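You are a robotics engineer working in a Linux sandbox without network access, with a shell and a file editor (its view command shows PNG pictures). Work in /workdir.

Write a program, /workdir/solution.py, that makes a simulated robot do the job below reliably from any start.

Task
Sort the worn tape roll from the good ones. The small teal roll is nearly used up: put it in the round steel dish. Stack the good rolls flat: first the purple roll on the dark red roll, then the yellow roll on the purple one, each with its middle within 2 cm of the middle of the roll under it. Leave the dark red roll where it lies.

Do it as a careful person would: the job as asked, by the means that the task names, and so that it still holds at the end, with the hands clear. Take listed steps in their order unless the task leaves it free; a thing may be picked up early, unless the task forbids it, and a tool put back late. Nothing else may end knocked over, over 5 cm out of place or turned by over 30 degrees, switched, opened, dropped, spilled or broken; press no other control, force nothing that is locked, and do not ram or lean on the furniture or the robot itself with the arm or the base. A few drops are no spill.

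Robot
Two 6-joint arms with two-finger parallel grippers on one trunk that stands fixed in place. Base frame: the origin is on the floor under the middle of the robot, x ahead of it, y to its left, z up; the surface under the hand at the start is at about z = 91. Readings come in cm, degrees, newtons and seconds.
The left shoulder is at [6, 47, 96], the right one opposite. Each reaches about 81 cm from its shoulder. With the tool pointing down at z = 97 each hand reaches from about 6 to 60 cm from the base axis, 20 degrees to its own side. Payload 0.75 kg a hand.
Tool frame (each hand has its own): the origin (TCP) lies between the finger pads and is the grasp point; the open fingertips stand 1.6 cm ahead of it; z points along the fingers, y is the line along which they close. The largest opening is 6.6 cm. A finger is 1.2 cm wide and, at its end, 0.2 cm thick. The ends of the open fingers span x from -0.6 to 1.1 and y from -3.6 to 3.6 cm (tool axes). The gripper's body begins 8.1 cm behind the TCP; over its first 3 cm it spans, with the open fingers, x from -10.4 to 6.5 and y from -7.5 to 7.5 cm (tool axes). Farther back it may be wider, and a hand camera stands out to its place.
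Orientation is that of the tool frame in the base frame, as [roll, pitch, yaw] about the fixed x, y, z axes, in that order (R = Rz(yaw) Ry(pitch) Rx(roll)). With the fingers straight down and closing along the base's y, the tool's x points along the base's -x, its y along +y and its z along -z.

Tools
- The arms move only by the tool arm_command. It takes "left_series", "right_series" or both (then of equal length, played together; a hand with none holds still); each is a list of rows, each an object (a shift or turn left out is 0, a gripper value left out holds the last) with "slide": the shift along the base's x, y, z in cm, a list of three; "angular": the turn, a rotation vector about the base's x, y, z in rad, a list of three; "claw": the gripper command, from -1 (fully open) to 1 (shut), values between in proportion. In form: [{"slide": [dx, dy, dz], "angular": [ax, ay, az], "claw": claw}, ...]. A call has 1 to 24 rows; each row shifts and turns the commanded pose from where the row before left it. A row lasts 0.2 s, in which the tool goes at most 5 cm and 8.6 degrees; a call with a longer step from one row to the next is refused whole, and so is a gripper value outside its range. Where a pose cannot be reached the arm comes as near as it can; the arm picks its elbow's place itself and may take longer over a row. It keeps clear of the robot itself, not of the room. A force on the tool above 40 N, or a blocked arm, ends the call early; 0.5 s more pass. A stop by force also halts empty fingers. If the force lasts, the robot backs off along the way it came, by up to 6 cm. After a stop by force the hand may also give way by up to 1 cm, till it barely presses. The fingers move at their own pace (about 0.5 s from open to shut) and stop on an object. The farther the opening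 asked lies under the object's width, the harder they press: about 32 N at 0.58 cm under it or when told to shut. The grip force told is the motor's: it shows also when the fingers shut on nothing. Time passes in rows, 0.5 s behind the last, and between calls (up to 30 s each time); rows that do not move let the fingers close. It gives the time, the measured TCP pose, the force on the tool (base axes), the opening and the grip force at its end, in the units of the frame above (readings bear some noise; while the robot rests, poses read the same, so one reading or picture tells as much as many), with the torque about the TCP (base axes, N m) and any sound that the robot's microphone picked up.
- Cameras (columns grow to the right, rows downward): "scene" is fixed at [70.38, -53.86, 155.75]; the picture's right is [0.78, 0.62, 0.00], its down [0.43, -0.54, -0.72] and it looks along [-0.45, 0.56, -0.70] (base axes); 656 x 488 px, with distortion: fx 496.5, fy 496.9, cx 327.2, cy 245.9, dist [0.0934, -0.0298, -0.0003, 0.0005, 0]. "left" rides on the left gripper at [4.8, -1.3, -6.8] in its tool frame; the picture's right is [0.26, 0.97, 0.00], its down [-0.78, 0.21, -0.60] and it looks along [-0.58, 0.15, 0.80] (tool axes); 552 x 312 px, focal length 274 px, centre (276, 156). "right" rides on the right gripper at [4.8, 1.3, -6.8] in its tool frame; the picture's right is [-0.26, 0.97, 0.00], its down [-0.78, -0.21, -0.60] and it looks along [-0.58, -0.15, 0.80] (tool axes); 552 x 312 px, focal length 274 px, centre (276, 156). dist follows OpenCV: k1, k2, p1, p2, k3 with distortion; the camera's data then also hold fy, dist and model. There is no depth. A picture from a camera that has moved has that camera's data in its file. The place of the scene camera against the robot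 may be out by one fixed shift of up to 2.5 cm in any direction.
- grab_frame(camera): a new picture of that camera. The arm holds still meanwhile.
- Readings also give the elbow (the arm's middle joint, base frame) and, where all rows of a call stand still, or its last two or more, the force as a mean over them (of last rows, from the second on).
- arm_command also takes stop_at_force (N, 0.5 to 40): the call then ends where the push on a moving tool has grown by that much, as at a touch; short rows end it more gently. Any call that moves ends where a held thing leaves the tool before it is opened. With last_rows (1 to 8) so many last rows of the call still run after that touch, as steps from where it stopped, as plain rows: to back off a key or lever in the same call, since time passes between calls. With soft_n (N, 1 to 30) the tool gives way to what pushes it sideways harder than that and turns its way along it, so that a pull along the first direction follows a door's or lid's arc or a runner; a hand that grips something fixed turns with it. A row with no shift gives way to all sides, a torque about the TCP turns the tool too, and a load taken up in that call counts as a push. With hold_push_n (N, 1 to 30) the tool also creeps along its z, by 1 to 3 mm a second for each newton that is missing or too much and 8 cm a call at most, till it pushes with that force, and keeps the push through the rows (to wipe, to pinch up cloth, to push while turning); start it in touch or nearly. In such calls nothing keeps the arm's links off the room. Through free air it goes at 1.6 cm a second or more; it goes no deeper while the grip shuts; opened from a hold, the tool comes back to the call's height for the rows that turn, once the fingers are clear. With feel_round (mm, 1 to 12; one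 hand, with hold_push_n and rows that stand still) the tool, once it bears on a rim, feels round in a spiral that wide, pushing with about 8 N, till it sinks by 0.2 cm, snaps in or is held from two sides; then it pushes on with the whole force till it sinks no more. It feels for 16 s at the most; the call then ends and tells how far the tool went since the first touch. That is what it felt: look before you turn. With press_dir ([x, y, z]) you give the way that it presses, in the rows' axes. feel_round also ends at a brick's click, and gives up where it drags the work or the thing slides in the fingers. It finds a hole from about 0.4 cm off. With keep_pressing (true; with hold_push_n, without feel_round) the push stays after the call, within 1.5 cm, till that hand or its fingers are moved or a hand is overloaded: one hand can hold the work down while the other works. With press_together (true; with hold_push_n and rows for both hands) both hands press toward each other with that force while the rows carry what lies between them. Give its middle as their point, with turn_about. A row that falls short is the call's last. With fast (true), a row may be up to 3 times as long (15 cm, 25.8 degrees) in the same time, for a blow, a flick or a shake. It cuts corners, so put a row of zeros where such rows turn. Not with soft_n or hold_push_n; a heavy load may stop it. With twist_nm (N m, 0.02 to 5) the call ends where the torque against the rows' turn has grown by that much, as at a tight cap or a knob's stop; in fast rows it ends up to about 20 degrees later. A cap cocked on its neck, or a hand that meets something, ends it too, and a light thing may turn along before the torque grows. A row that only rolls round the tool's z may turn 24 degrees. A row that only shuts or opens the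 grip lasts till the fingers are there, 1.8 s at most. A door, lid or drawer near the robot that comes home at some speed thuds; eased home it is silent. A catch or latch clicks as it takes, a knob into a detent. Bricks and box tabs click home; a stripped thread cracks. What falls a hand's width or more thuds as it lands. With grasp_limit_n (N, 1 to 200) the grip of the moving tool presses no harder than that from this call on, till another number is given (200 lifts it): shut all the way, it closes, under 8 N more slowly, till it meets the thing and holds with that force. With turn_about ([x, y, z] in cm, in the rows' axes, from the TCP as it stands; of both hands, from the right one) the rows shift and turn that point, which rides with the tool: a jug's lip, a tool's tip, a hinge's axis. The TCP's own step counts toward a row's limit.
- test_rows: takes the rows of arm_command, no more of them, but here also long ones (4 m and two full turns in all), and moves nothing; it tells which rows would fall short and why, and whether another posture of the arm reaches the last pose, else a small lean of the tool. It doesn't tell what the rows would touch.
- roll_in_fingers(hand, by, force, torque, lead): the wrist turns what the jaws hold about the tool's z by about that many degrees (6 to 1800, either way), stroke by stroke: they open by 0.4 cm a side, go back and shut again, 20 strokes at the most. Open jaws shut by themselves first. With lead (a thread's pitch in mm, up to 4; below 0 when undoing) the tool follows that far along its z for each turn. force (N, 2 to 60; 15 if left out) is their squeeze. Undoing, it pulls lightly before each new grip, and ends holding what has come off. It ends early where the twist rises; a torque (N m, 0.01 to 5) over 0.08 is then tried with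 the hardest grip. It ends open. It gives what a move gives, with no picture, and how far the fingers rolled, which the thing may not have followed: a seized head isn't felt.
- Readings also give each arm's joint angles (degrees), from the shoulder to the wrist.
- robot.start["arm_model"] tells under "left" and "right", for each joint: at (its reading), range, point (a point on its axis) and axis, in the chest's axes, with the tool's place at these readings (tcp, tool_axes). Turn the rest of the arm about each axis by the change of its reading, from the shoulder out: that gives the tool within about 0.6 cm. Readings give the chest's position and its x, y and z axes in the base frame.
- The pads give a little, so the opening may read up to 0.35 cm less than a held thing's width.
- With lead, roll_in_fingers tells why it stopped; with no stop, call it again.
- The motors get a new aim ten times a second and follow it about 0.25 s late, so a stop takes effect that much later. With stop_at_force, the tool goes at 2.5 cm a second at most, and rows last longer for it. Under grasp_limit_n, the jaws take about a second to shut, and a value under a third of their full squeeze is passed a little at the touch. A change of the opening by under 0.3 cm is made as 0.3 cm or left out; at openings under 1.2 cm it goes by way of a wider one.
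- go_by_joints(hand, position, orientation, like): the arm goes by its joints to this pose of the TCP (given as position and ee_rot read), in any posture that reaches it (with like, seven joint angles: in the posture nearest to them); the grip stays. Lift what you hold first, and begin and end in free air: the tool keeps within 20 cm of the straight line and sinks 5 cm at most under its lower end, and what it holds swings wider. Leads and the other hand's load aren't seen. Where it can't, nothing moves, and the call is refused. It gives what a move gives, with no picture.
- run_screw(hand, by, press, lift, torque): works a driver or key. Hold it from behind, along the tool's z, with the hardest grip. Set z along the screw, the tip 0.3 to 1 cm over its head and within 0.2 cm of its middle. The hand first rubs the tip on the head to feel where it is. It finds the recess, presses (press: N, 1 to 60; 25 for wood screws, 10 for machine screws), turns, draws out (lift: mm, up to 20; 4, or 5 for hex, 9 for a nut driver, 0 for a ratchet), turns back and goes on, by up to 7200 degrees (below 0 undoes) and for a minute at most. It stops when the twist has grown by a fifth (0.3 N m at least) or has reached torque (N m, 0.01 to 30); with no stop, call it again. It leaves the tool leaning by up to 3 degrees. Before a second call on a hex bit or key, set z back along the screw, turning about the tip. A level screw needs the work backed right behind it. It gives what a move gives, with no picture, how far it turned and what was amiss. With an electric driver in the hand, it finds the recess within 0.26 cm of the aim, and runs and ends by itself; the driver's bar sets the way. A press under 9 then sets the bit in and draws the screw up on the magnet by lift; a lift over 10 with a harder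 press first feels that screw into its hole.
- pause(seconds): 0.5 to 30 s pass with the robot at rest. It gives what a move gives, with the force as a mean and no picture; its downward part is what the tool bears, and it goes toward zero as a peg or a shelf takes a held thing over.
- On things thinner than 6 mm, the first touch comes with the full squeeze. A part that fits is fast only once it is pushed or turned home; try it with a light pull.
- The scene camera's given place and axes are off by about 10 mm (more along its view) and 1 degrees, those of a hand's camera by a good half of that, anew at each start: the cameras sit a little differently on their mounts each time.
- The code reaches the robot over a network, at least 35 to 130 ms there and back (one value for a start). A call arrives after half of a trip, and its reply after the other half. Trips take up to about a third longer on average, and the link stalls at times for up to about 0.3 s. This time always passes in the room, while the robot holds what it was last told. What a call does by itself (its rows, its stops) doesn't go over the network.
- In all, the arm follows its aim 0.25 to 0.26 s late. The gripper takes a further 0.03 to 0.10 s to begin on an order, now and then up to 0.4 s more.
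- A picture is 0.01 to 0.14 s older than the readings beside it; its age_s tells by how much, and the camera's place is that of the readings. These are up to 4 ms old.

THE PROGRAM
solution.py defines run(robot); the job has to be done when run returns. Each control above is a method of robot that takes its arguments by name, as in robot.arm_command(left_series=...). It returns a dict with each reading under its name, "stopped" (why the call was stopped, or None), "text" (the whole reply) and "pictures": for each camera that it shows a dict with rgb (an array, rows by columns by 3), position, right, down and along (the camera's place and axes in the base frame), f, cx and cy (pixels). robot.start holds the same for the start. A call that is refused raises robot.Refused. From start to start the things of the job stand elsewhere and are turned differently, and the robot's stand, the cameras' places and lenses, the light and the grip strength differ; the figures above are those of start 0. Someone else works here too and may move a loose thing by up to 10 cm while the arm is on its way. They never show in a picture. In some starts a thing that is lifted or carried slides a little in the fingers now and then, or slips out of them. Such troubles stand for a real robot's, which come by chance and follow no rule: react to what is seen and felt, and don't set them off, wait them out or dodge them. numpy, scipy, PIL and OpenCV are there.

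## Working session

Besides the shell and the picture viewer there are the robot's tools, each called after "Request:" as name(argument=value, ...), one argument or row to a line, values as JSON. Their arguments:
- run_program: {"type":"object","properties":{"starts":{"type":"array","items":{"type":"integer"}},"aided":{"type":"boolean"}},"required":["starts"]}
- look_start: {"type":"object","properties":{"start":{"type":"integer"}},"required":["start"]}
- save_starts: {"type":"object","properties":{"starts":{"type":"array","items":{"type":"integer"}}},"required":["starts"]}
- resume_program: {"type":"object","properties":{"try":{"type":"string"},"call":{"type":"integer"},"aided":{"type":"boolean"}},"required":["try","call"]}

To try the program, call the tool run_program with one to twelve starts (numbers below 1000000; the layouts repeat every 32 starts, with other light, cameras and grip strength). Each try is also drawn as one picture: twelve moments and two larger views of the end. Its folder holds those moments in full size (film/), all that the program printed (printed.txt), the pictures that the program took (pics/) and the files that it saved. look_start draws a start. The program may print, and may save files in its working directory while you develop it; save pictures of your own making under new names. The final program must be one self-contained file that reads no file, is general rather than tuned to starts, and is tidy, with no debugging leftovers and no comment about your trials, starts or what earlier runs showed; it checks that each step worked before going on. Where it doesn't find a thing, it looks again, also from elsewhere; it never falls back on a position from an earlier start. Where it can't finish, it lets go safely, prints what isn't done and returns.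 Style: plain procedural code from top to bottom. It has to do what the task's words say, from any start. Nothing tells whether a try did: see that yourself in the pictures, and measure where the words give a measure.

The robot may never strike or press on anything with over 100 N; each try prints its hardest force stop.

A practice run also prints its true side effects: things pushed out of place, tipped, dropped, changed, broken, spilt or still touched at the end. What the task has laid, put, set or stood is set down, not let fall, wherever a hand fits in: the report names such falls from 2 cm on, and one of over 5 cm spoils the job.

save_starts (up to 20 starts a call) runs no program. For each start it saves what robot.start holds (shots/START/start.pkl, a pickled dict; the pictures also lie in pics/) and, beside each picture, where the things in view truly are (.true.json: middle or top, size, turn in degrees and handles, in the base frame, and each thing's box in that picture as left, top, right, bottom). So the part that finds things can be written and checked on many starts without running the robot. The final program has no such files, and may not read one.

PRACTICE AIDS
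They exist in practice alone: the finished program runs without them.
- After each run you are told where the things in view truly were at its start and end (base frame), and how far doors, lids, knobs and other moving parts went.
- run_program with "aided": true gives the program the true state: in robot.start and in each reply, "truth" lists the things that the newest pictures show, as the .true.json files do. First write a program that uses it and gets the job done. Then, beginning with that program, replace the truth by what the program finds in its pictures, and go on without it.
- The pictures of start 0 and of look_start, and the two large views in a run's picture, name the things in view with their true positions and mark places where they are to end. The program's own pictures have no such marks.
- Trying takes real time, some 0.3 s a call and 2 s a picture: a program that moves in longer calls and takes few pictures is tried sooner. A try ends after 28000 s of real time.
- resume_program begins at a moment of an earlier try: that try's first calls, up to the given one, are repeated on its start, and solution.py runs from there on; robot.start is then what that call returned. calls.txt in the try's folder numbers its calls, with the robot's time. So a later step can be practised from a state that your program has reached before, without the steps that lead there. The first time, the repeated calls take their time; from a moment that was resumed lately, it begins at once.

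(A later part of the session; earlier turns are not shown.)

Request:
run_program(
  starts=[200,201,202,203,204,205,206,207,208,209,210,211],
)

```text
start 200: the program ran to its end; ended at 172 s after 144 calls; force stops 0; side effects: none; picture: runs/019_start200/film.png
truly, at the start (base frame, cm): tape roll middle [37.6, -2.9, 92.2], turned 23.0 degrees; steel parts dish middle [38.4, 14.4, 93.1], turned -161.0 degrees; tape roll middle [37.5, -19.5, 92.2], turned -126.0 degrees; tape roll middle [50.0, -13.0, 92.2], turned -90.0 degrees; tape roll middle [51.0, -27.0, 92.2], turned -90.0 degrees; 19 mm wrench middle [41.7, -39.6, 91.4], turned -46.0 degrees; 13 mm wrench middle [37.7, -43.9, 91.4], turned -68.0 degrees; tool box lid middle [67.7, -43.6, 101.1], turned to -0.0 degrees (shut 0.0, open 105.0); drill bit case lid middle [69.5, -8.5, 103.2], turned to -0.0 degrees (shut 0.0, open 105.0); tool box middle [67.8, -43.5, 95.6], turned -68.0 degrees; drill bit case middle [69.5, -8.5, 96.9], turned -88.0 degrees; basket middle [69.5, -8.5, 96.2], turned -88.0 degrees; second drawer middle [51.1, -8.9, 75.7], slid to 0.0 (shut 0.0, open 42.0)
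truly, at the end (base frame, cm): tape roll middle [38.8, 14.9, 93.6], turned 35.0 degrees; steel parts dish middle [38.4, 14.4, 93.1], turned -161.0 degrees; tape roll middle [49.8, -13.2, 94.6], turned -128.0 degrees; tape roll middle [50.0, -13.0, 92.2], turned -90.0 degrees; tape roll middle [49.7, -13.3, 97.0], turned -76.0 degrees; 13 mm wrench middle [37.7, -43.9, 91.4], turned -68.0 degrees; 19 mm wrench middle [41.7, -39.6, 91.4], turned -46.0 degrees; work lamp middle [44.3, -65.8, 96.4], turned -66.0 degrees; tool box lid middle [67.7, -43.6, 101.1], turned to -0.0 degrees (shut 0.0, open 105.0); tool box middle [67.8, -43.5, 95.6], turned -68.0 degrees
truly, parts that move: tool box lid turns from 0 (shut) to 105 (open) degrees: -0 at the start, -0 to -0 on the way, -0 at the end; drill bit case lid turns from 0 (shut) to 105 (open) degrees: -0 at the start, -0 to -0 on the way, -0 at the end; second drawer slides from 0 (shut) to 420 (open) mm: 0 at the start, 0 to 0 on the way, 0 at the end; first drawer slides from 0 (shut) to 420 (open) mm: 0 at the start, 0 to 0 on the way, 0 at the end

start 201: the program ran to its end; ended at 164 s after 142 calls; force stops 0; side effects: none; picture: runs/019_start201/film.png
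truly, at the start (base frame, cm): tape roll middle [29.6, 3.6, 92.2], turned -18.0 degrees; steel parts dish middle [35.9, 27.7, 93.1], turned 71.0 degrees; tape roll middle [31.2, -11.7, 92.2], turned -43.0 degrees; tape roll middle [44.4, -2.2, 92.2], turned 98.0 degrees; tape roll middle [46.0, -17.0, 92.2], turned -90.0 degrees; 19 mm wrench middle [36.7, -29.5, 91.4], turned -46.0 degrees; 13 mm wrench middle [32.7, -33.9, 91.4], turned -68.0 degrees; drill bit case lid middle [64.5, 1.5, 103.2], turned to -0.0 degrees (shut 0.0, open 105.0); second drawer middle [46.1, 1.1, 75.7], slid to 0.0 (shut 0.0, open 42.0); drill bit case middle [64.5, 1.5, 96.9], turned -88.0 degrees; basket middle [64.5, 1.5, 96.2], turned -88.0 degrees; tool box lid middle [62.7, -33.5, 101.1], turned to -0.0 degrees (shut 0.0, open 105.0)
truly, at the end (base frame, cm): tape roll middle [36.2, 28.6, 93.6], turned 8.0 degrees; steel parts dish middle [35.9, 27.7, 93.1], turned 71.0 degrees; tape roll middle [44.3, -2.4, 94.6], turned -44.0 degrees; tape roll middle [44.4, -2.2, 92.2], turned 98.0 degrees; tape roll middle [44.2, -2.3, 97.0], turned -72.0 degrees; 13 mm wrench middle [32.7, -33.9, 91.4], turned -68.0 degrees; 19 mm wrench middle [36.7, -29.5, 91.4], turned -46.0 degrees; lamp button middle [40.3, -58.5, 99.9], slid to -0.0 (shut 0.0, open 0.2); work lamp middle [39.3, -55.8, 96.4], turned -66.0 degrees; tool box lid middle [62.7, -33.5, 101.1], turned to -0.0 degrees (shut 0.0, open 105.0); sanding block middle [65.5, -32.0, 103.5], turned -66.0 degrees; tool box middle [62.8, -33.5, 95.6], turned -68.0 degrees; 22 mm wrench middle [43.6, -70.2, 92.9], turned -16.0 degrees; 19 mm wrench middle [42.5, -70.8, 92.4], turned 10.0 degrees; circuit tester middle [31.9,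 -76.4, 92.0], turned -57.0 degrees; 22 mm wrench middle [44.6, -73.3, 91.5], turned -14.0 degrees
truly, parts that move: drill bit case lid turns from 0 (shut) to 105 (open) degrees: -0 at the start, -0 to -0 on the way, -0 at the end; second drawer slides from 0 (shut) to 420 (open) mm: 0 at the start, 0 to 0 on the way, 0 at the end; tool box lid turns from 0 (shut) to 105 (open) degrees: -0 at the start, -0 to -0 on the way, -0 at the end; lamp button slides from 0 (shut) to 2 (open) mm: -0 at the start, -0 to -0 on the way, -0 at the end; first drawer slides from 0 (shut) to 420 (open) mm: 0 at the start, 0 to 0 on the way, 0 at the end

start 202: the program ran to its end; ended at 176 s after 152 calls; force stops 0; side effects: none; picture: runs/019_start202/film.png
truly, at the start (base frame, cm): tape roll middle [33.6, -2.1, 92.2], turned 4.0 degrees; steel parts dish middle [40.8, 15.3, 93.1], turned 158.0 degrees; tape roll middle [32.6, -16.3, 92.2], turned 39.0 degrees; tape roll middle [45.0, -8.0, 92.2], turned -90.0 degrees; tape roll middle [44.9, -25.0, 92.2], turned 176.0 degrees; 19 mm wrench middle [36.7, -34.5, 91.4], turned -46.0 degrees; 13 mm wrench middle [32.7, -38.9, 91.4], turned -68.0 degrees; drill bit case lid middle [64.5, -3.5, 103.2], turned to -0.0 degrees (shut 0.0, open 105.0); tool box lid middle [62.7, -38.5, 101.1], turned to -0.0 degrees (shut 0.0, open 105.0); second drawer middle [46.1, -3.9, 75.7], slid to 0.0 (shut 0.0, open 42.0); sanding block middle [65.5, -37.0, 103.5], turned -66.0 degrees; drill bit case middle [64.5, -3.5, 96.9], turned -88.0 degrees; basket middle [64.5, -3.5, 96.2], turned -88.0 degrees; tool box middle [62.8, -38.5, 95.6], turned -68.0 degrees
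truly, at the end (base frame, cm): tape roll middle [41.5, 16.0, 93.6], turned 25.0 degrees; steel parts dish middle [40.8, 15.3, 93.1], turned 158.0 degrees; tape roll middle [44.9, -8.0, 94.6], turned 39.0 degrees; tape roll middle [45.0, -8.0, 92.2], turned -90.0 degrees; tape roll middle [44.8, -8.3, 97.0], turned -165.0 degrees; 13 mm wrench middle [32.7, -38.9, 91.4], turned -68.0 degrees; 19 mm wrench middle [36.7, -34.5, 91.4], turned -46.0 degrees; lamp button middle [40.3, -63.5, 99.9], slid to -0.0 (shut 0.0, open 0.2); work lamp middle [39.3, -60.8, 96.4], turned -66.0 degrees; tool box lid middle [62.7, -38.5, 101.1], turned to -0.0 degrees (shut 0.0, open 105.0); sanding block middle [65.5, -37.0, 103.5], turned -66.0 degrees; tool box middle [62.8, -38.5, 95.6], turned -68.0 degrees; 22 mm wrench middle [43.6, -75.2, 92.9], turned -16.0 degrees; 19 mm wrench middle [42.5, -75.8, 92.4], turned 10.0 degrees
truly, parts that move: drill bit case lid turns from 0 (shut) to 105 (open) degrees: -0 at the start, -0 to -0 on the way, -0 at the end; tool box lid turns from 0 (shut) to 105 (open) degrees: -0 at the start, -0 to -0 on the way, -0 at the end; second drawer slides from 0 (shut) to 420 (open) mm: 0 at the start, 0 to 0 on the way, 0 at the end; lamp button slides from 0 (shut) to 2 (open) mm: -0 at the start, -0 to -0 on the way, -0 at the end; first drawer slides from 0 (shut) to 420 (open) mm: 0 at the start, 0 to 0 on the way, 0 at the end

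start 203: the program ran to its end; ended at 164 s after 141 calls; force stops 0; side effects: none; picture: runs/019_start203/film.png
truly, at the start (base frame, cm): tape roll middle [37.1, 2.8, 92.2], turned 6.0 degrees; steel parts dish middle [36.1, 17.5, 93.1], turned -68.0 degrees; tape roll middle [29.6, -12.6, 92.2], turned 2.0 degrees; tape roll middle [45.0, -8.0, 92.2], turned -90.0 degrees; tape roll middle [42.8, -26.6, 92.2], turned -145.0 degrees; 19 mm wrench middle [36.7, -34.5, 91.4], turned -46.0 degrees; 13 mm wrench middle [32.7, -38.9, 91.4], turned -68.0 degrees; drill bit case lid middle [64.5, -3.5, 103.2], turned to -0.0 degrees (shut 0.0, open 105.0); second drawer middle [46.1, -3.9, 75.7], slid to 0.0 (shut 0.0, open 42.0); drill bit case middle [64.5, -3.5, 96.9], turned -88.0 degrees; basket middle [64.5, -3.5, 96.2], turned -88.0 degrees; tool box lid middle [62.7, -38.5, 101.1], turned to -0.0 degrees (shut 0.0, open 105.0); sanding block middle [65.5, -37.0, 103.5], turned -66.0 degrees; tool box middle [62.8, -38.5, 95.6], turned -68.0 degrees
truly, at the end (base frame, cm): tape roll middle [36.7, 16.7, 93.6], turned 14.0 degrees; steel parts dish middle [36.1, 17.5, 93.1], turned -68.0 degrees; tape roll middle [44.9, -8.1, 94.6], turned -4.0 degrees; tape roll middle [45.0, -8.0, 92.2], turned -90.0 degrees; tape roll middle [45.0, -7.9, 97.0], turned -120.0 degrees; 13 mm wrench middle [32.7, -38.9, 91.4], turned -68.0 degrees; 19 mm wrench middle [36.7, -34.5, 91.4], turned -46.0 degrees; work lamp middle [39.3, -60.8, 96.4], turned -66.0 degrees; tool box lid middle [62.7, -38.5, 101.1], turned to -0.0 degrees (shut 0.0, open 105.0); sanding block middle [65.5, -37.0, 103.5], turned -66.0 degrees
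truly, parts that move: drill bit case lid turns from 0 (shut) to 105 (open) degrees: -0 at the start, -0 to -0 on the way, -0 at the end; second drawer slides from 0 (shut) to 420 (open) mm: 0 at the start, 0 to 0 on the way, 0 at the end; tool box lid turns from 0 (shut) to 105 (open) degrees: -0 at the start, -0 to -0 on the way, -0 at the end; first drawer slides from 0 (shut) to 420 (open) mm: 0 at the start, 0 to 0 on the way, 0 at the end

start 204: the program ran to its end; ended at 166 s after 144 calls; force stops 0; side effects: none; picture: runs/019_start204/film.png
truly, at the start (base frame, cm): tape roll middle [32.2, -1.0, 92.2], turned 43.0 degrees; steel parts dish middle [37.7, 17.8, 93.1], turned 65.0 degrees; tape roll middle [29.8, -16.8, 92.2], turned -80.0 degrees; tape roll middle [45.0, -8.0, 92.2], turned -90.0 degrees; tape roll middle [42.2, -28.2, 92.2], turned -172.0 degrees; 19 mm wrench middle [36.7, -34.5, 91.4], turned -46.0 degrees; 13 mm wrench middle [32.7, -38.9, 91.4], turned -68.0 degrees; tool box lid middle [62.7, -38.5, 101.1], turned to -0.0 degrees (shut 0.0, open 105.0); sanding block middle [65.5, -37.0, 103.5], turned -66.0 degrees; tool box middle [62.8, -38.5, 95.6], turned -68.0 degrees; drill bit case lid middle [64.5, -3.5, 103.2], turned to -0.0 degrees (shut 0.0, open 105.0); work lamp middle [39.3, -60.8, 96.4], turned -66.0 degrees; second drawer middle [46.1, -3.9, 75.7], slid to 0.0 (shut 0.0, open 42.0); drill bit case middle [64.5, -3.5, 96.9], turned -88.0 degrees; basket middle [64.5, -3.5, 96.2], turned -88.0 degrees
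truly, at the end (base frame, cm): tape roll middle [37.9, 18.7, 93.6], turned 58.0 degrees; steel parts dish middle [37.7, 17.8, 93.1], turned 65.0 degrees; tape roll middle [44.8, -8.2, 94.6], turned -84.0 degrees; tape roll middle [45.0, -8.0, 92.2], turned -90.0 degrees; tape roll middle [44.7, -8.3, 97.0], turned -152.0 degrees; 13 mm wrench middle [32.7, -38.9, 91.4], turned -68.0 degrees; 19 mm wrench middle [36.7, -34.5, 91.4], turned -46.0 degrees; work lamp middle [39.3, -60.8, 96.4], turned -66.0 degrees; tool box lid middle [62.7, -38.5, 101.1], turned to -0.0 degrees (shut 0.0, open 105.0); sanding block middle [65.5, -37.0, 103.5], turned -66.0 degrees; tool box middle [62.8, -38.5, 95.6], turned -68.0 degrees
truly, parts that move: tool box lid turns from 0 (shut) to 105 (open) degrees: -0 at the start, -0 to -0 on the way, -0 at the end; drill bit case lid turns from 0 (shut) to 105 (open) degrees: -0 at the start, -0 to -0 on the way, -0 at the end; second drawer slides from 0 (shut) to 420 (open) mm: 0 at the start, 0 to 0 on the way, 0 at the end; first drawer slides from 0 (shut) to 420 (open) mm: 0 at the start, 0 to 0 on the way, 0 at the end

start 205: the program ran to its end; ended at 236 s after 199 calls; force stops 0; side effects: none; picture: runs/019_start205/film.png
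truly, at the start (base frame, cm): tape roll middle [39.8, 10.0, 92.2], turned -99.0 degrees; steel parts dish middle [47.0, 25.7, 93.1], turned -73.0 degrees; tape roll middle [44.1, -4.2, 92.2], turned 77.0 degrees; tape roll middle [55.0, 2.0, 92.2], turned -90.0 degrees; tape roll middle [52.1, -16.8, 92.2], turned -81.0 degrees; 19 mm wrench middle [46.7, -24.6, 91.4], turned -46.0 degrees; 13 mm wrench middle [42.7, -28.9, 91.4], turned -68.0 degrees
truly, at the end (base frame, cm): tape roll middle [47.2, 26.4, 93.6], turned -80.0 degrees; steel parts dish middle [47.0, 25.7, 93.1], turned -73.0 degrees; tape roll middle [55.3, 2.1, 94.6], turned 87.0 degrees; tape roll middle [55.0, 2.0, 92.2], turned -90.0 degrees; tape roll middle [55.3, 2.2, 97.0], turned -54.0 degrees; 13 mm wrench middle [42.7, -28.9, 91.4], turned -68.0 degrees; work lamp middle [49.3, -50.8, 96.4], turned -66.0 degrees; 19 mm wrench middle [46.7, -24.6, 91.4], turned -46.0 degrees; tester lead middle [34.4, -65.2, 80.6]; tool box lid middle [72.7, -28.6, 101.1], turned to -0.0 degrees (shut 0.0, open 105.0)
truly, parts that move: tool box lid turns from 0 (shut) to 105 (open) degrees: -0 at the start, -0 to -0 on the way, -0 at the end; drill bit case lid turns from 0 (shut) to 105 (open) degrees: -0 at the start, -0 to -0 on the way, -0 at the end; second drawer slides from 0 (shut) to 420 (open) mm: 0 at the start, 0 to 0 on the way, 0 at the end; first drawer slides from 0 (shut) to 420 (open) mm: 0 at the start, 0 to 0 on the way, 0 at the end

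start 206: the program ran to its end; ended at 172 s after 145 calls; force stops 0; side effects: none; picture: runs/019_start206/film.png
truly, at the start (base frame, cm): tape roll middle [30.3, -2.9, 92.2], turned -33.0 degrees; steel parts dish middle [38.2, 14.0, 93.1], turned 65.0 degrees; tape roll middle [32.8, -16.4, 92.2], turned 52.0 degrees; tape roll middle [45.0, -8.0, 92.2], turned -90.0 degrees; tape roll middle [46.0, -22.0, 92.2], turned -90.0 degrees; 19 mm wrench middle [36.7, -34.5, 91.4], turned -46.0 degrees; 13 mm wrench middle [32.7, -38.9, 91.4], turned -68.0 degrees; drill bit case lid middle [64.5, -3.5, 103.2], turned to -0.0 degrees (shut 0.0, open 105.0); drill bit case middle [64.5, -3.5, 96.9], turned -88.0 degrees; basket middle [64.5, -3.5, 96.2], turned -88.0 degrees; tool box lid middle [62.7, -38.5, 101.1], turned to -0.0 degrees (shut 0.0, open 105.0); sanding block middle [65.5, -37.0, 103.5], turned -66.0 degrees; tool box middle [62.8, -38.5, 95.6], turned -68.0 degrees
truly, at the end (base frame, cm): tape roll middle [38.4, 14.0, 93.6], turned -14.0 degrees; steel parts dish middle [38.2, 14.0, 93.1], turned 65.0 degrees; tape roll middle [44.8, -8.2, 94.6], turned 51.0 degrees; tape roll middle [45.0, -8.0, 92.2], turned -90.0 degrees; tape roll middle [44.6, -8.2, 97.0], turned -75.0 degrees; 13 mm wrench middle [32.7, -38.9, 91.4], turned -68.0 degrees; 19 mm wrench middle [36.7, -34.5, 91.4], turned -46.0 degrees; lamp button middle [40.3, -63.5, 99.9], slid to -0.0 (shut 0.0, open 0.2); work lamp middle [39.3, -60.8, 96.4], turned -66.0 degrees; tool box lid middle [62.7, -38.5, 101.1], turned to -0.0 degrees (shut 0.0, open 105.0); sanding block middle [65.5, -37.0, 103.5], turned -66.0 degrees; tool box middle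 [62.8, -38.5, 95.6], turned -68.0 degrees; 22 mm wrench middle [43.6, -75.2, 92.9], turned -16.0 degrees; 19 mm wrench middle [42.5, -75.8, 92.4], turned 10.0 degrees
truly, parts that move: drill bit case lid turns from 0 (shut) to 105 (open) degrees: -0 at the start, -0 to -0 on the way, -0 at the end; tool box lid turns from 0 (shut) to 105 (open) degrees: -0 at the start, -0 to -0 on the way, -0 at the end; lamp button slides from 0 (shut) to 2 (open) mm: -0 at the start, -0 to -0 on the way, -0 at the end; first drawer slides from 0 (shut) to 420 (open) mm: 0 at the start, 0 to 0 on the way, 0 at the end; second drawer slides from 0 (shut) to 420 (open) mm: 0 at the start, 0 to 0 on the way, 0 at the end

start 207: the program ran to its end; ended at 168 s after 146 calls; force stops 0; side effects: none; picture: runs/019_start207/film.png
truly, at the start (base frame, cm): tape roll middle [36.4, -0.2, 92.2], turned -83.0 degrees; steel parts dish middle [43.6, 13.4, 93.1], turned -91.0 degrees; tape roll middle [35.0, -18.4, 92.2], turned 166.0 degrees; tape roll middle [47.8, -10.6, 92.2], turned 173.0 degrees; tape roll middle [49.8, -25.3, 92.2], turned -98.0 degrees; 19 mm wrench middle [41.7, -34.6, 91.4], turned -46.0 degrees; 13 mm wrench middle [37.7, -38.9, 91.4], turned -68.0 degrees; tool box lid middle [67.7, -38.6, 101.1], turned to -0.0 degrees (shut 0.0, open 105.0); tool box middle [67.8, -38.5, 95.6], turned -68.0 degrees; work lamp middle [44.3, -60.8, 96.4], turned -66.0 degrees; second drawer middle [51.1, -3.9, 75.7], slid to 0.0 (shut 0.0, open 42.0); drill bit case lid middle [69.5, -3.5, 103.2], turned to -0.0 degrees (shut 0.0, open 105.0); drill bit case middle [69.5, -3.5, 96.9], turned -88.0 degrees; basket middle [69.5, -3.5,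 96.2], turned -88.0 degrees
truly, at the end (base frame, cm): tape roll middle [43.7, 14.0, 93.6], turned -72.0 degrees; steel parts dish middle [43.6, 13.4, 93.1], turned -91.0 degrees; tape roll middle [47.7, -10.7, 94.6], turned 168.0 degrees; tape roll middle [47.8, -10.6, 92.2], turned 173.0 degrees; tape roll middle [47.7, -10.6, 97.0], turned -80.0 degrees; 13 mm wrench middle [37.7, -38.9, 91.4], turned -68.0 degrees; 19 mm wrench middle [41.7, -34.6, 91.4], turned -46.0 degrees; work lamp middle [44.3, -60.8, 96.4], turned -66.0 degrees; tool box lid middle [67.7, -38.6, 101.1], turned to -0.0 degrees (shut 0.0, open 105.0); tool box middle [67.8, -38.5, 95.6], turned -68.0 degrees
truly, parts that move: tool box lid turns from 0 (shut) to 105 (open) degrees: -0 at the start, -0 to -0 on the way, -0 at the end; second drawer slides from 0 (shut) to 420 (open) mm: 0 at the start, 0 to 0 on the way, 0 at the end; drill bit case lid turns from 0 (shut) to 105 (open) degrees: -0 at the start, -0 to -0 on the way, -0 at the end; first drawer slides from 0 (shut) to 420 (open) mm: 0 at the start, 0 to 0 on the way, 0 at the end

start 208: the program ran to its end; ended at 167 s after 141 calls; force stops 0; side effects: none; picture: runs/019_start208/film.png
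truly, at the start (base frame, cm): tape roll middle [31.1, 7.1, 92.2], turned -5.0 degrees; steel parts dish middle [36.2, 25.5, 93.1], turned 59.0 degrees; tape roll middle [33.3, -13.1, 92.2], turned -127.0 degrees; tape roll middle [41.2, 3.3, 92.2], turned -86.0 degrees; tape roll middle [46.0, -17.0, 92.2], turned -90.0 degrees; 19 mm wrench middle [36.7, -29.6, 91.4], turned -46.0 degrees; 13 mm wrench middle [32.7, -33.9, 91.4], turned -68.0 degrees; drill bit case lid middle [64.5, 1.5, 103.2], turned to -0.0 degrees (shut 0.0, open 105.0); second drawer middle [46.1, 1.1, 75.7], slid to 0.0 (shut 0.0, open 42.0); drill bit case middle [64.5, 1.5, 96.9], turned -88.0 degrees; basket middle [64.5, 1.5, 96.2], turned -88.0 degrees; tool box lid middle [62.7, -33.6, 101.1], turned to -0.0 degrees (shut 0.0, open 105.0); tool box middle [62.8, -33.5, 95.6], turned -68.0 degrees
truly, at the end (base frame, cm): tape roll middle [36.9, 25.3, 93.6], turned 10.0 degrees; steel parts dish middle [36.2, 25.5, 93.1], turned 59.0 degrees; tape roll middle [41.1, 3.2, 94.6], turned -120.0 degrees; tape roll middle [41.2, 3.3, 92.2], turned -86.0 degrees; tape roll middle [40.9, 3.1, 97.0], turned -71.0 degrees; 13 mm wrench middle [32.7, -33.9, 91.4], turned -68.0 degrees; 19 mm wrench middle [36.7, -29.6, 91.4], turned -46.0 degrees; work lamp middle [39.3, -55.8, 96.4], turned -66.0 degrees; tool box lid middle [62.7, -33.6, 101.1], turned to -0.0 degrees (shut 0.0, open 105.0)
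truly, parts that move: drill bit case lid turns from 0 (shut) to 105 (open) degrees: -0 at the start, -0 to -0 on the way, -0 at the end; second drawer slides from 0 (shut) to 420 (open) mm: 0 at the start, 0 to 0 on the way, 0 at the end; tool box lid turns from 0 (shut) to 105 (open) degrees: -0 at the start, -0 to -0 on the way, -0 at the end; first drawer slides from 0 (shut) to 420 (open) mm: 0 at the start, 0 to 0 on the way, 0 at the end

start 209: the program ran to its end; ended at 168 s after 142 calls; force stops 0; side effects: none; picture: runs/019_start209/film.png
truly, at the start (base frame, cm): tape roll middle [35.1, 6.4, 92.2], turned 76.0 degrees; steel parts dish middle [39.2, 24.1, 93.1], turned 43.0 degrees; tape roll middle [32.5, -18.3, 92.2], turned 27.0 degrees; tape roll middle [45.0, -8.0, 92.2], turned -90.0 degrees; tape roll middle [44.8, -24.9, 92.2], turned -89.0 degrees; 19 mm wrench middle [36.7, -34.5, 91.4], turned -46.0 degrees; 13 mm wrench middle [32.7, -38.9, 91.4], turned -68.0 degrees; drill bit case lid middle [64.5, -3.5, 103.2], turned to -0.0 degrees (shut 0.0, open 105.0); second drawer middle [46.1, -3.9, 75.7], slid to 0.0 (shut 0.0, open 42.0); drill bit case middle [64.5, -3.5, 96.9], turned -88.0 degrees; basket middle [64.5, -3.5, 96.2], turned -88.0 degrees; tool box lid middle [62.7, -38.5, 101.1], turned to -0.0 degrees (shut 0.0, open 105.0); sanding block middle [65.5, -37.0, 103.5], turned -66.0 degrees; tool box middle [62.8, -38.5, 95.6], turned -68.0 degrees
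truly, at the end (base frame, cm): tape roll middle [39.4, 25.1, 93.6], turned 95.0 degrees; steel parts dish middle [39.2, 24.1, 93.1], turned 43.0 degrees; tape roll middle [44.9, -8.3, 94.6], turned 24.0 degrees; tape roll middle [45.0, -8.0, 92.2], turned -90.0 degrees; tape roll middle [44.9, -8.3, 97.0], turned -73.0 degrees; 13 mm wrench middle [32.7, -38.9, 91.4], turned -68.0 degrees; 19 mm wrench middle [36.7, -34.5, 91.4], turned -46.0 degrees; lamp button middle [40.3, -63.5, 99.9], slid to -0.0 (shut 0.0, open 0.2); work lamp middle [39.3, -60.8, 96.4], turned -66.0 degrees; tool box lid middle [62.7, -38.5, 101.1], turned to -0.0 degrees (shut 0.0, open 105.0); sanding block middle [65.5, -37.0, 103.5], turned -66.0 degrees; tool box middle [62.8, -38.5, 95.6], turned -68.0 degrees; 22 mm wrench middle [43.6, -75.2, 92.9], turned -16.0 degrees; 19 mm wrench middle [42.5, -75.8, 92.4], turned 10.0 degrees
truly, parts that move: drill bit case lid turns from 0 (shut) to 105 (open) degrees: -0 at the start, -0 to -0 on the way, -0 at the end; second drawer slides from 0 (shut) to 420 (open) mm: 0 at the start, 0 to 0 on the way, 0 at the end; tool box lid turns from 0 (shut) to 105 (open) degrees: -0 at the start, -0 to -0 on the way, -0 at the end; lamp button slides from 0 (shut) to 2 (open) mm: -0 at the start, -0 to -0 on the way, -0 at the end; first drawer slides from 0 (shut) to 420 (open) mm: 0 at the start, 0 to 0 on the way, 0 at the end

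start 210: the program ran to its end; ended at 167 s after 144 calls; force stops 0; side effects: none; picture: runs/019_start210/film.png
truly, at the start (base frame, cm): tape roll middle [30.7, -0.7, 92.2], turned -15.0 degrees; steel parts dish middle [33.8, 14.8, 93.1], turned -100.0 degrees; tape roll middle [30.9, -13.7, 92.2], turned -8.0 degrees; tape roll middle [43.2, -4.1, 92.2], turned -178.0 degrees; tape roll middle [43.5, -28.6, 92.2], turned 22.0 degrees; 19 mm wrench middle [36.7, -34.5, 91.4], turned -46.0 degrees; 13 mm wrench middle [32.7, -38.9, 91.4], turned -68.0 degrees; tool box lid middle [62.7, -38.5, 101.1], turned to -0.0 degrees (shut 0.0, open 105.0); tool box middle [62.8, -38.5, 95.6], turned -68.0 degrees; drill bit case lid middle [64.5, -3.5, 103.2], turned to -0.0 degrees (shut 0.0, open 105.0); drill bit case middle [64.5, -3.5, 96.9], turned -88.0 degrees; second drawer middle [46.1, -3.9, 75.7], slid to 0.0 (shut 0.0, open 42.0); basket middle [64.5, -3.5, 96.2], turned -88.0 degrees; work lamp middle [39.3, -60.8, 96.4], turned -66.0 degrees
truly, at the end (base frame, cm): tape roll middle [34.4, 14.4, 93.6], turned -4.0 degrees; steel parts dish middle [33.8, 14.8, 93.1], turned -100.0 degrees; tape roll middle [43.5, -4.0, 94.6], turned -17.0 degrees; tape roll middle [43.2, -4.1, 92.2], turned -178.0 degrees; tape roll middle [43.5, -4.1, 97.0], turned 53.0 degrees; 13 mm wrench middle [32.7, -38.9, 91.4], turned -68.0 degrees; 19 mm wrench middle [36.7, -34.5, 91.4], turned -46.0 degrees; work lamp middle [39.3, -60.8, 96.4], turned -66.0 degrees; tool box lid middle [62.7, -38.5, 101.1], turned to -0.0 degrees (shut 0.0, open 105.0)
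truly, parts that move: tool box lid turns from 0 (shut) to 105 (open) degrees: -0 at the start, -0 to -0 on the way, -0 at the end; drill bit case lid turns from 0 (shut) to 105 (open) degrees: -0 at the start, -0 to -0 on the way, -0 at the end; second drawer slides from 0 (shut) to 420 (open) mm: 0 at the start, 0 to 0 on the way, 0 at the end; first drawer slides from 0 (shut) to 420 (open) mm: 0 at the start, 0 to 0 on the way, 0 at the end

start 211: the program ran to its end; ended at 169 s after 140 calls; force stops 0; side effects: none; picture: runs/019_start211/film.png
truly, at the start (base frame, cm): tape roll middle [30.0, 4.2, 92.2], turned -170.0 degrees; steel parts dish middle [34.3, 22.9, 93.1], turned 150.0 degrees; tape roll middle [31.4, -10.3, 92.2], turned -153.0 degrees; tape roll middle [45.3, -3.5, 92.2], turned 175.0 degrees; tape roll middle [46.0, -22.0, 92.2], turned -90.0 degrees; 19 mm wrench middle [36.7, -34.5, 91.4], turned -46.0 degrees; 13 mm wrench middle [32.7, -38.9, 91.4], turned -68.0 degrees; drill bit case lid middle [64.5, -3.5, 103.2], turned to -0.0 degrees (shut 0.0, open 105.0); second drawer middle [46.1, -3.9, 75.7], slid to 0.0 (shut 0.0, open 42.0); drill bit case middle [64.5, -3.5, 96.9], turned -88.0 degrees; basket middle [64.5, -3.5, 96.2], turned -88.0 degrees
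truly, at the end (base frame, cm): tape roll middle [34.6, 23.3, 93.6], turned -150.0 degrees; steel parts dish middle [34.3, 22.9, 93.1], turned 150.0 degrees; tape roll middle [45.4, -3.5, 94.6], turned -158.0 degrees; tape roll middle [45.3, -3.5, 92.2], turned 175.0 degrees; tape roll middle [45.4, -3.6, 97.0], turned -68.0 degrees; 13 mm wrench middle [32.7, -38.9, 91.4], turned -68.0 degrees; 19 mm wrench middle [36.7, -34.5, 91.4], turned -46.0 degrees; work lamp middle [39.3, -60.8, 96.4], turned -66.0 degrees; tool box lid middle [62.7, -38.5, 101.1], turned to -0.0 degrees (shut 0.0, open 105.0); sanding block middle [65.5, -37.0, 103.5], turned -66.0 degrees; tool box middle [62.8, -38.5, 95.6], turned -68.0 degrees
truly, parts that move: drill bit case lid turns from 0 (shut) to 105 (open) degrees: -0 at the start, -0 to -0 on the way, -0 at the end; second drawer slides from 0 (shut) to 420 (open) mm: 0 at the start, 0 to 0 on the way, 0 at the end; tool box lid turns from 0 (shut) to 105 (open) degrees: -0 at the start, -0 to -0 on the way, -0 at the end; first drawer slides from 0 (shut) to 420 (open) mm: 0 at the start, 0 to 0 on the way, 0 at the end
```

```bash
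cd /workdir && wc -l solution.py && python3 -m py_compile solution.py && md5sum solution.py && grep -n -i -E "truth|open\(|pickle|trace|imwrite|\.save\(" solution.py; ls; ls -d */ | head -40
```

```text
1049 solution.py
e19eb95033cc195dd24394f6d3839e71  solution.py
__pycache__
dev
pics
runs
shots
solution.py
start0
__pycache__/
dev/
pics/
runs/
shots/
start0/
```

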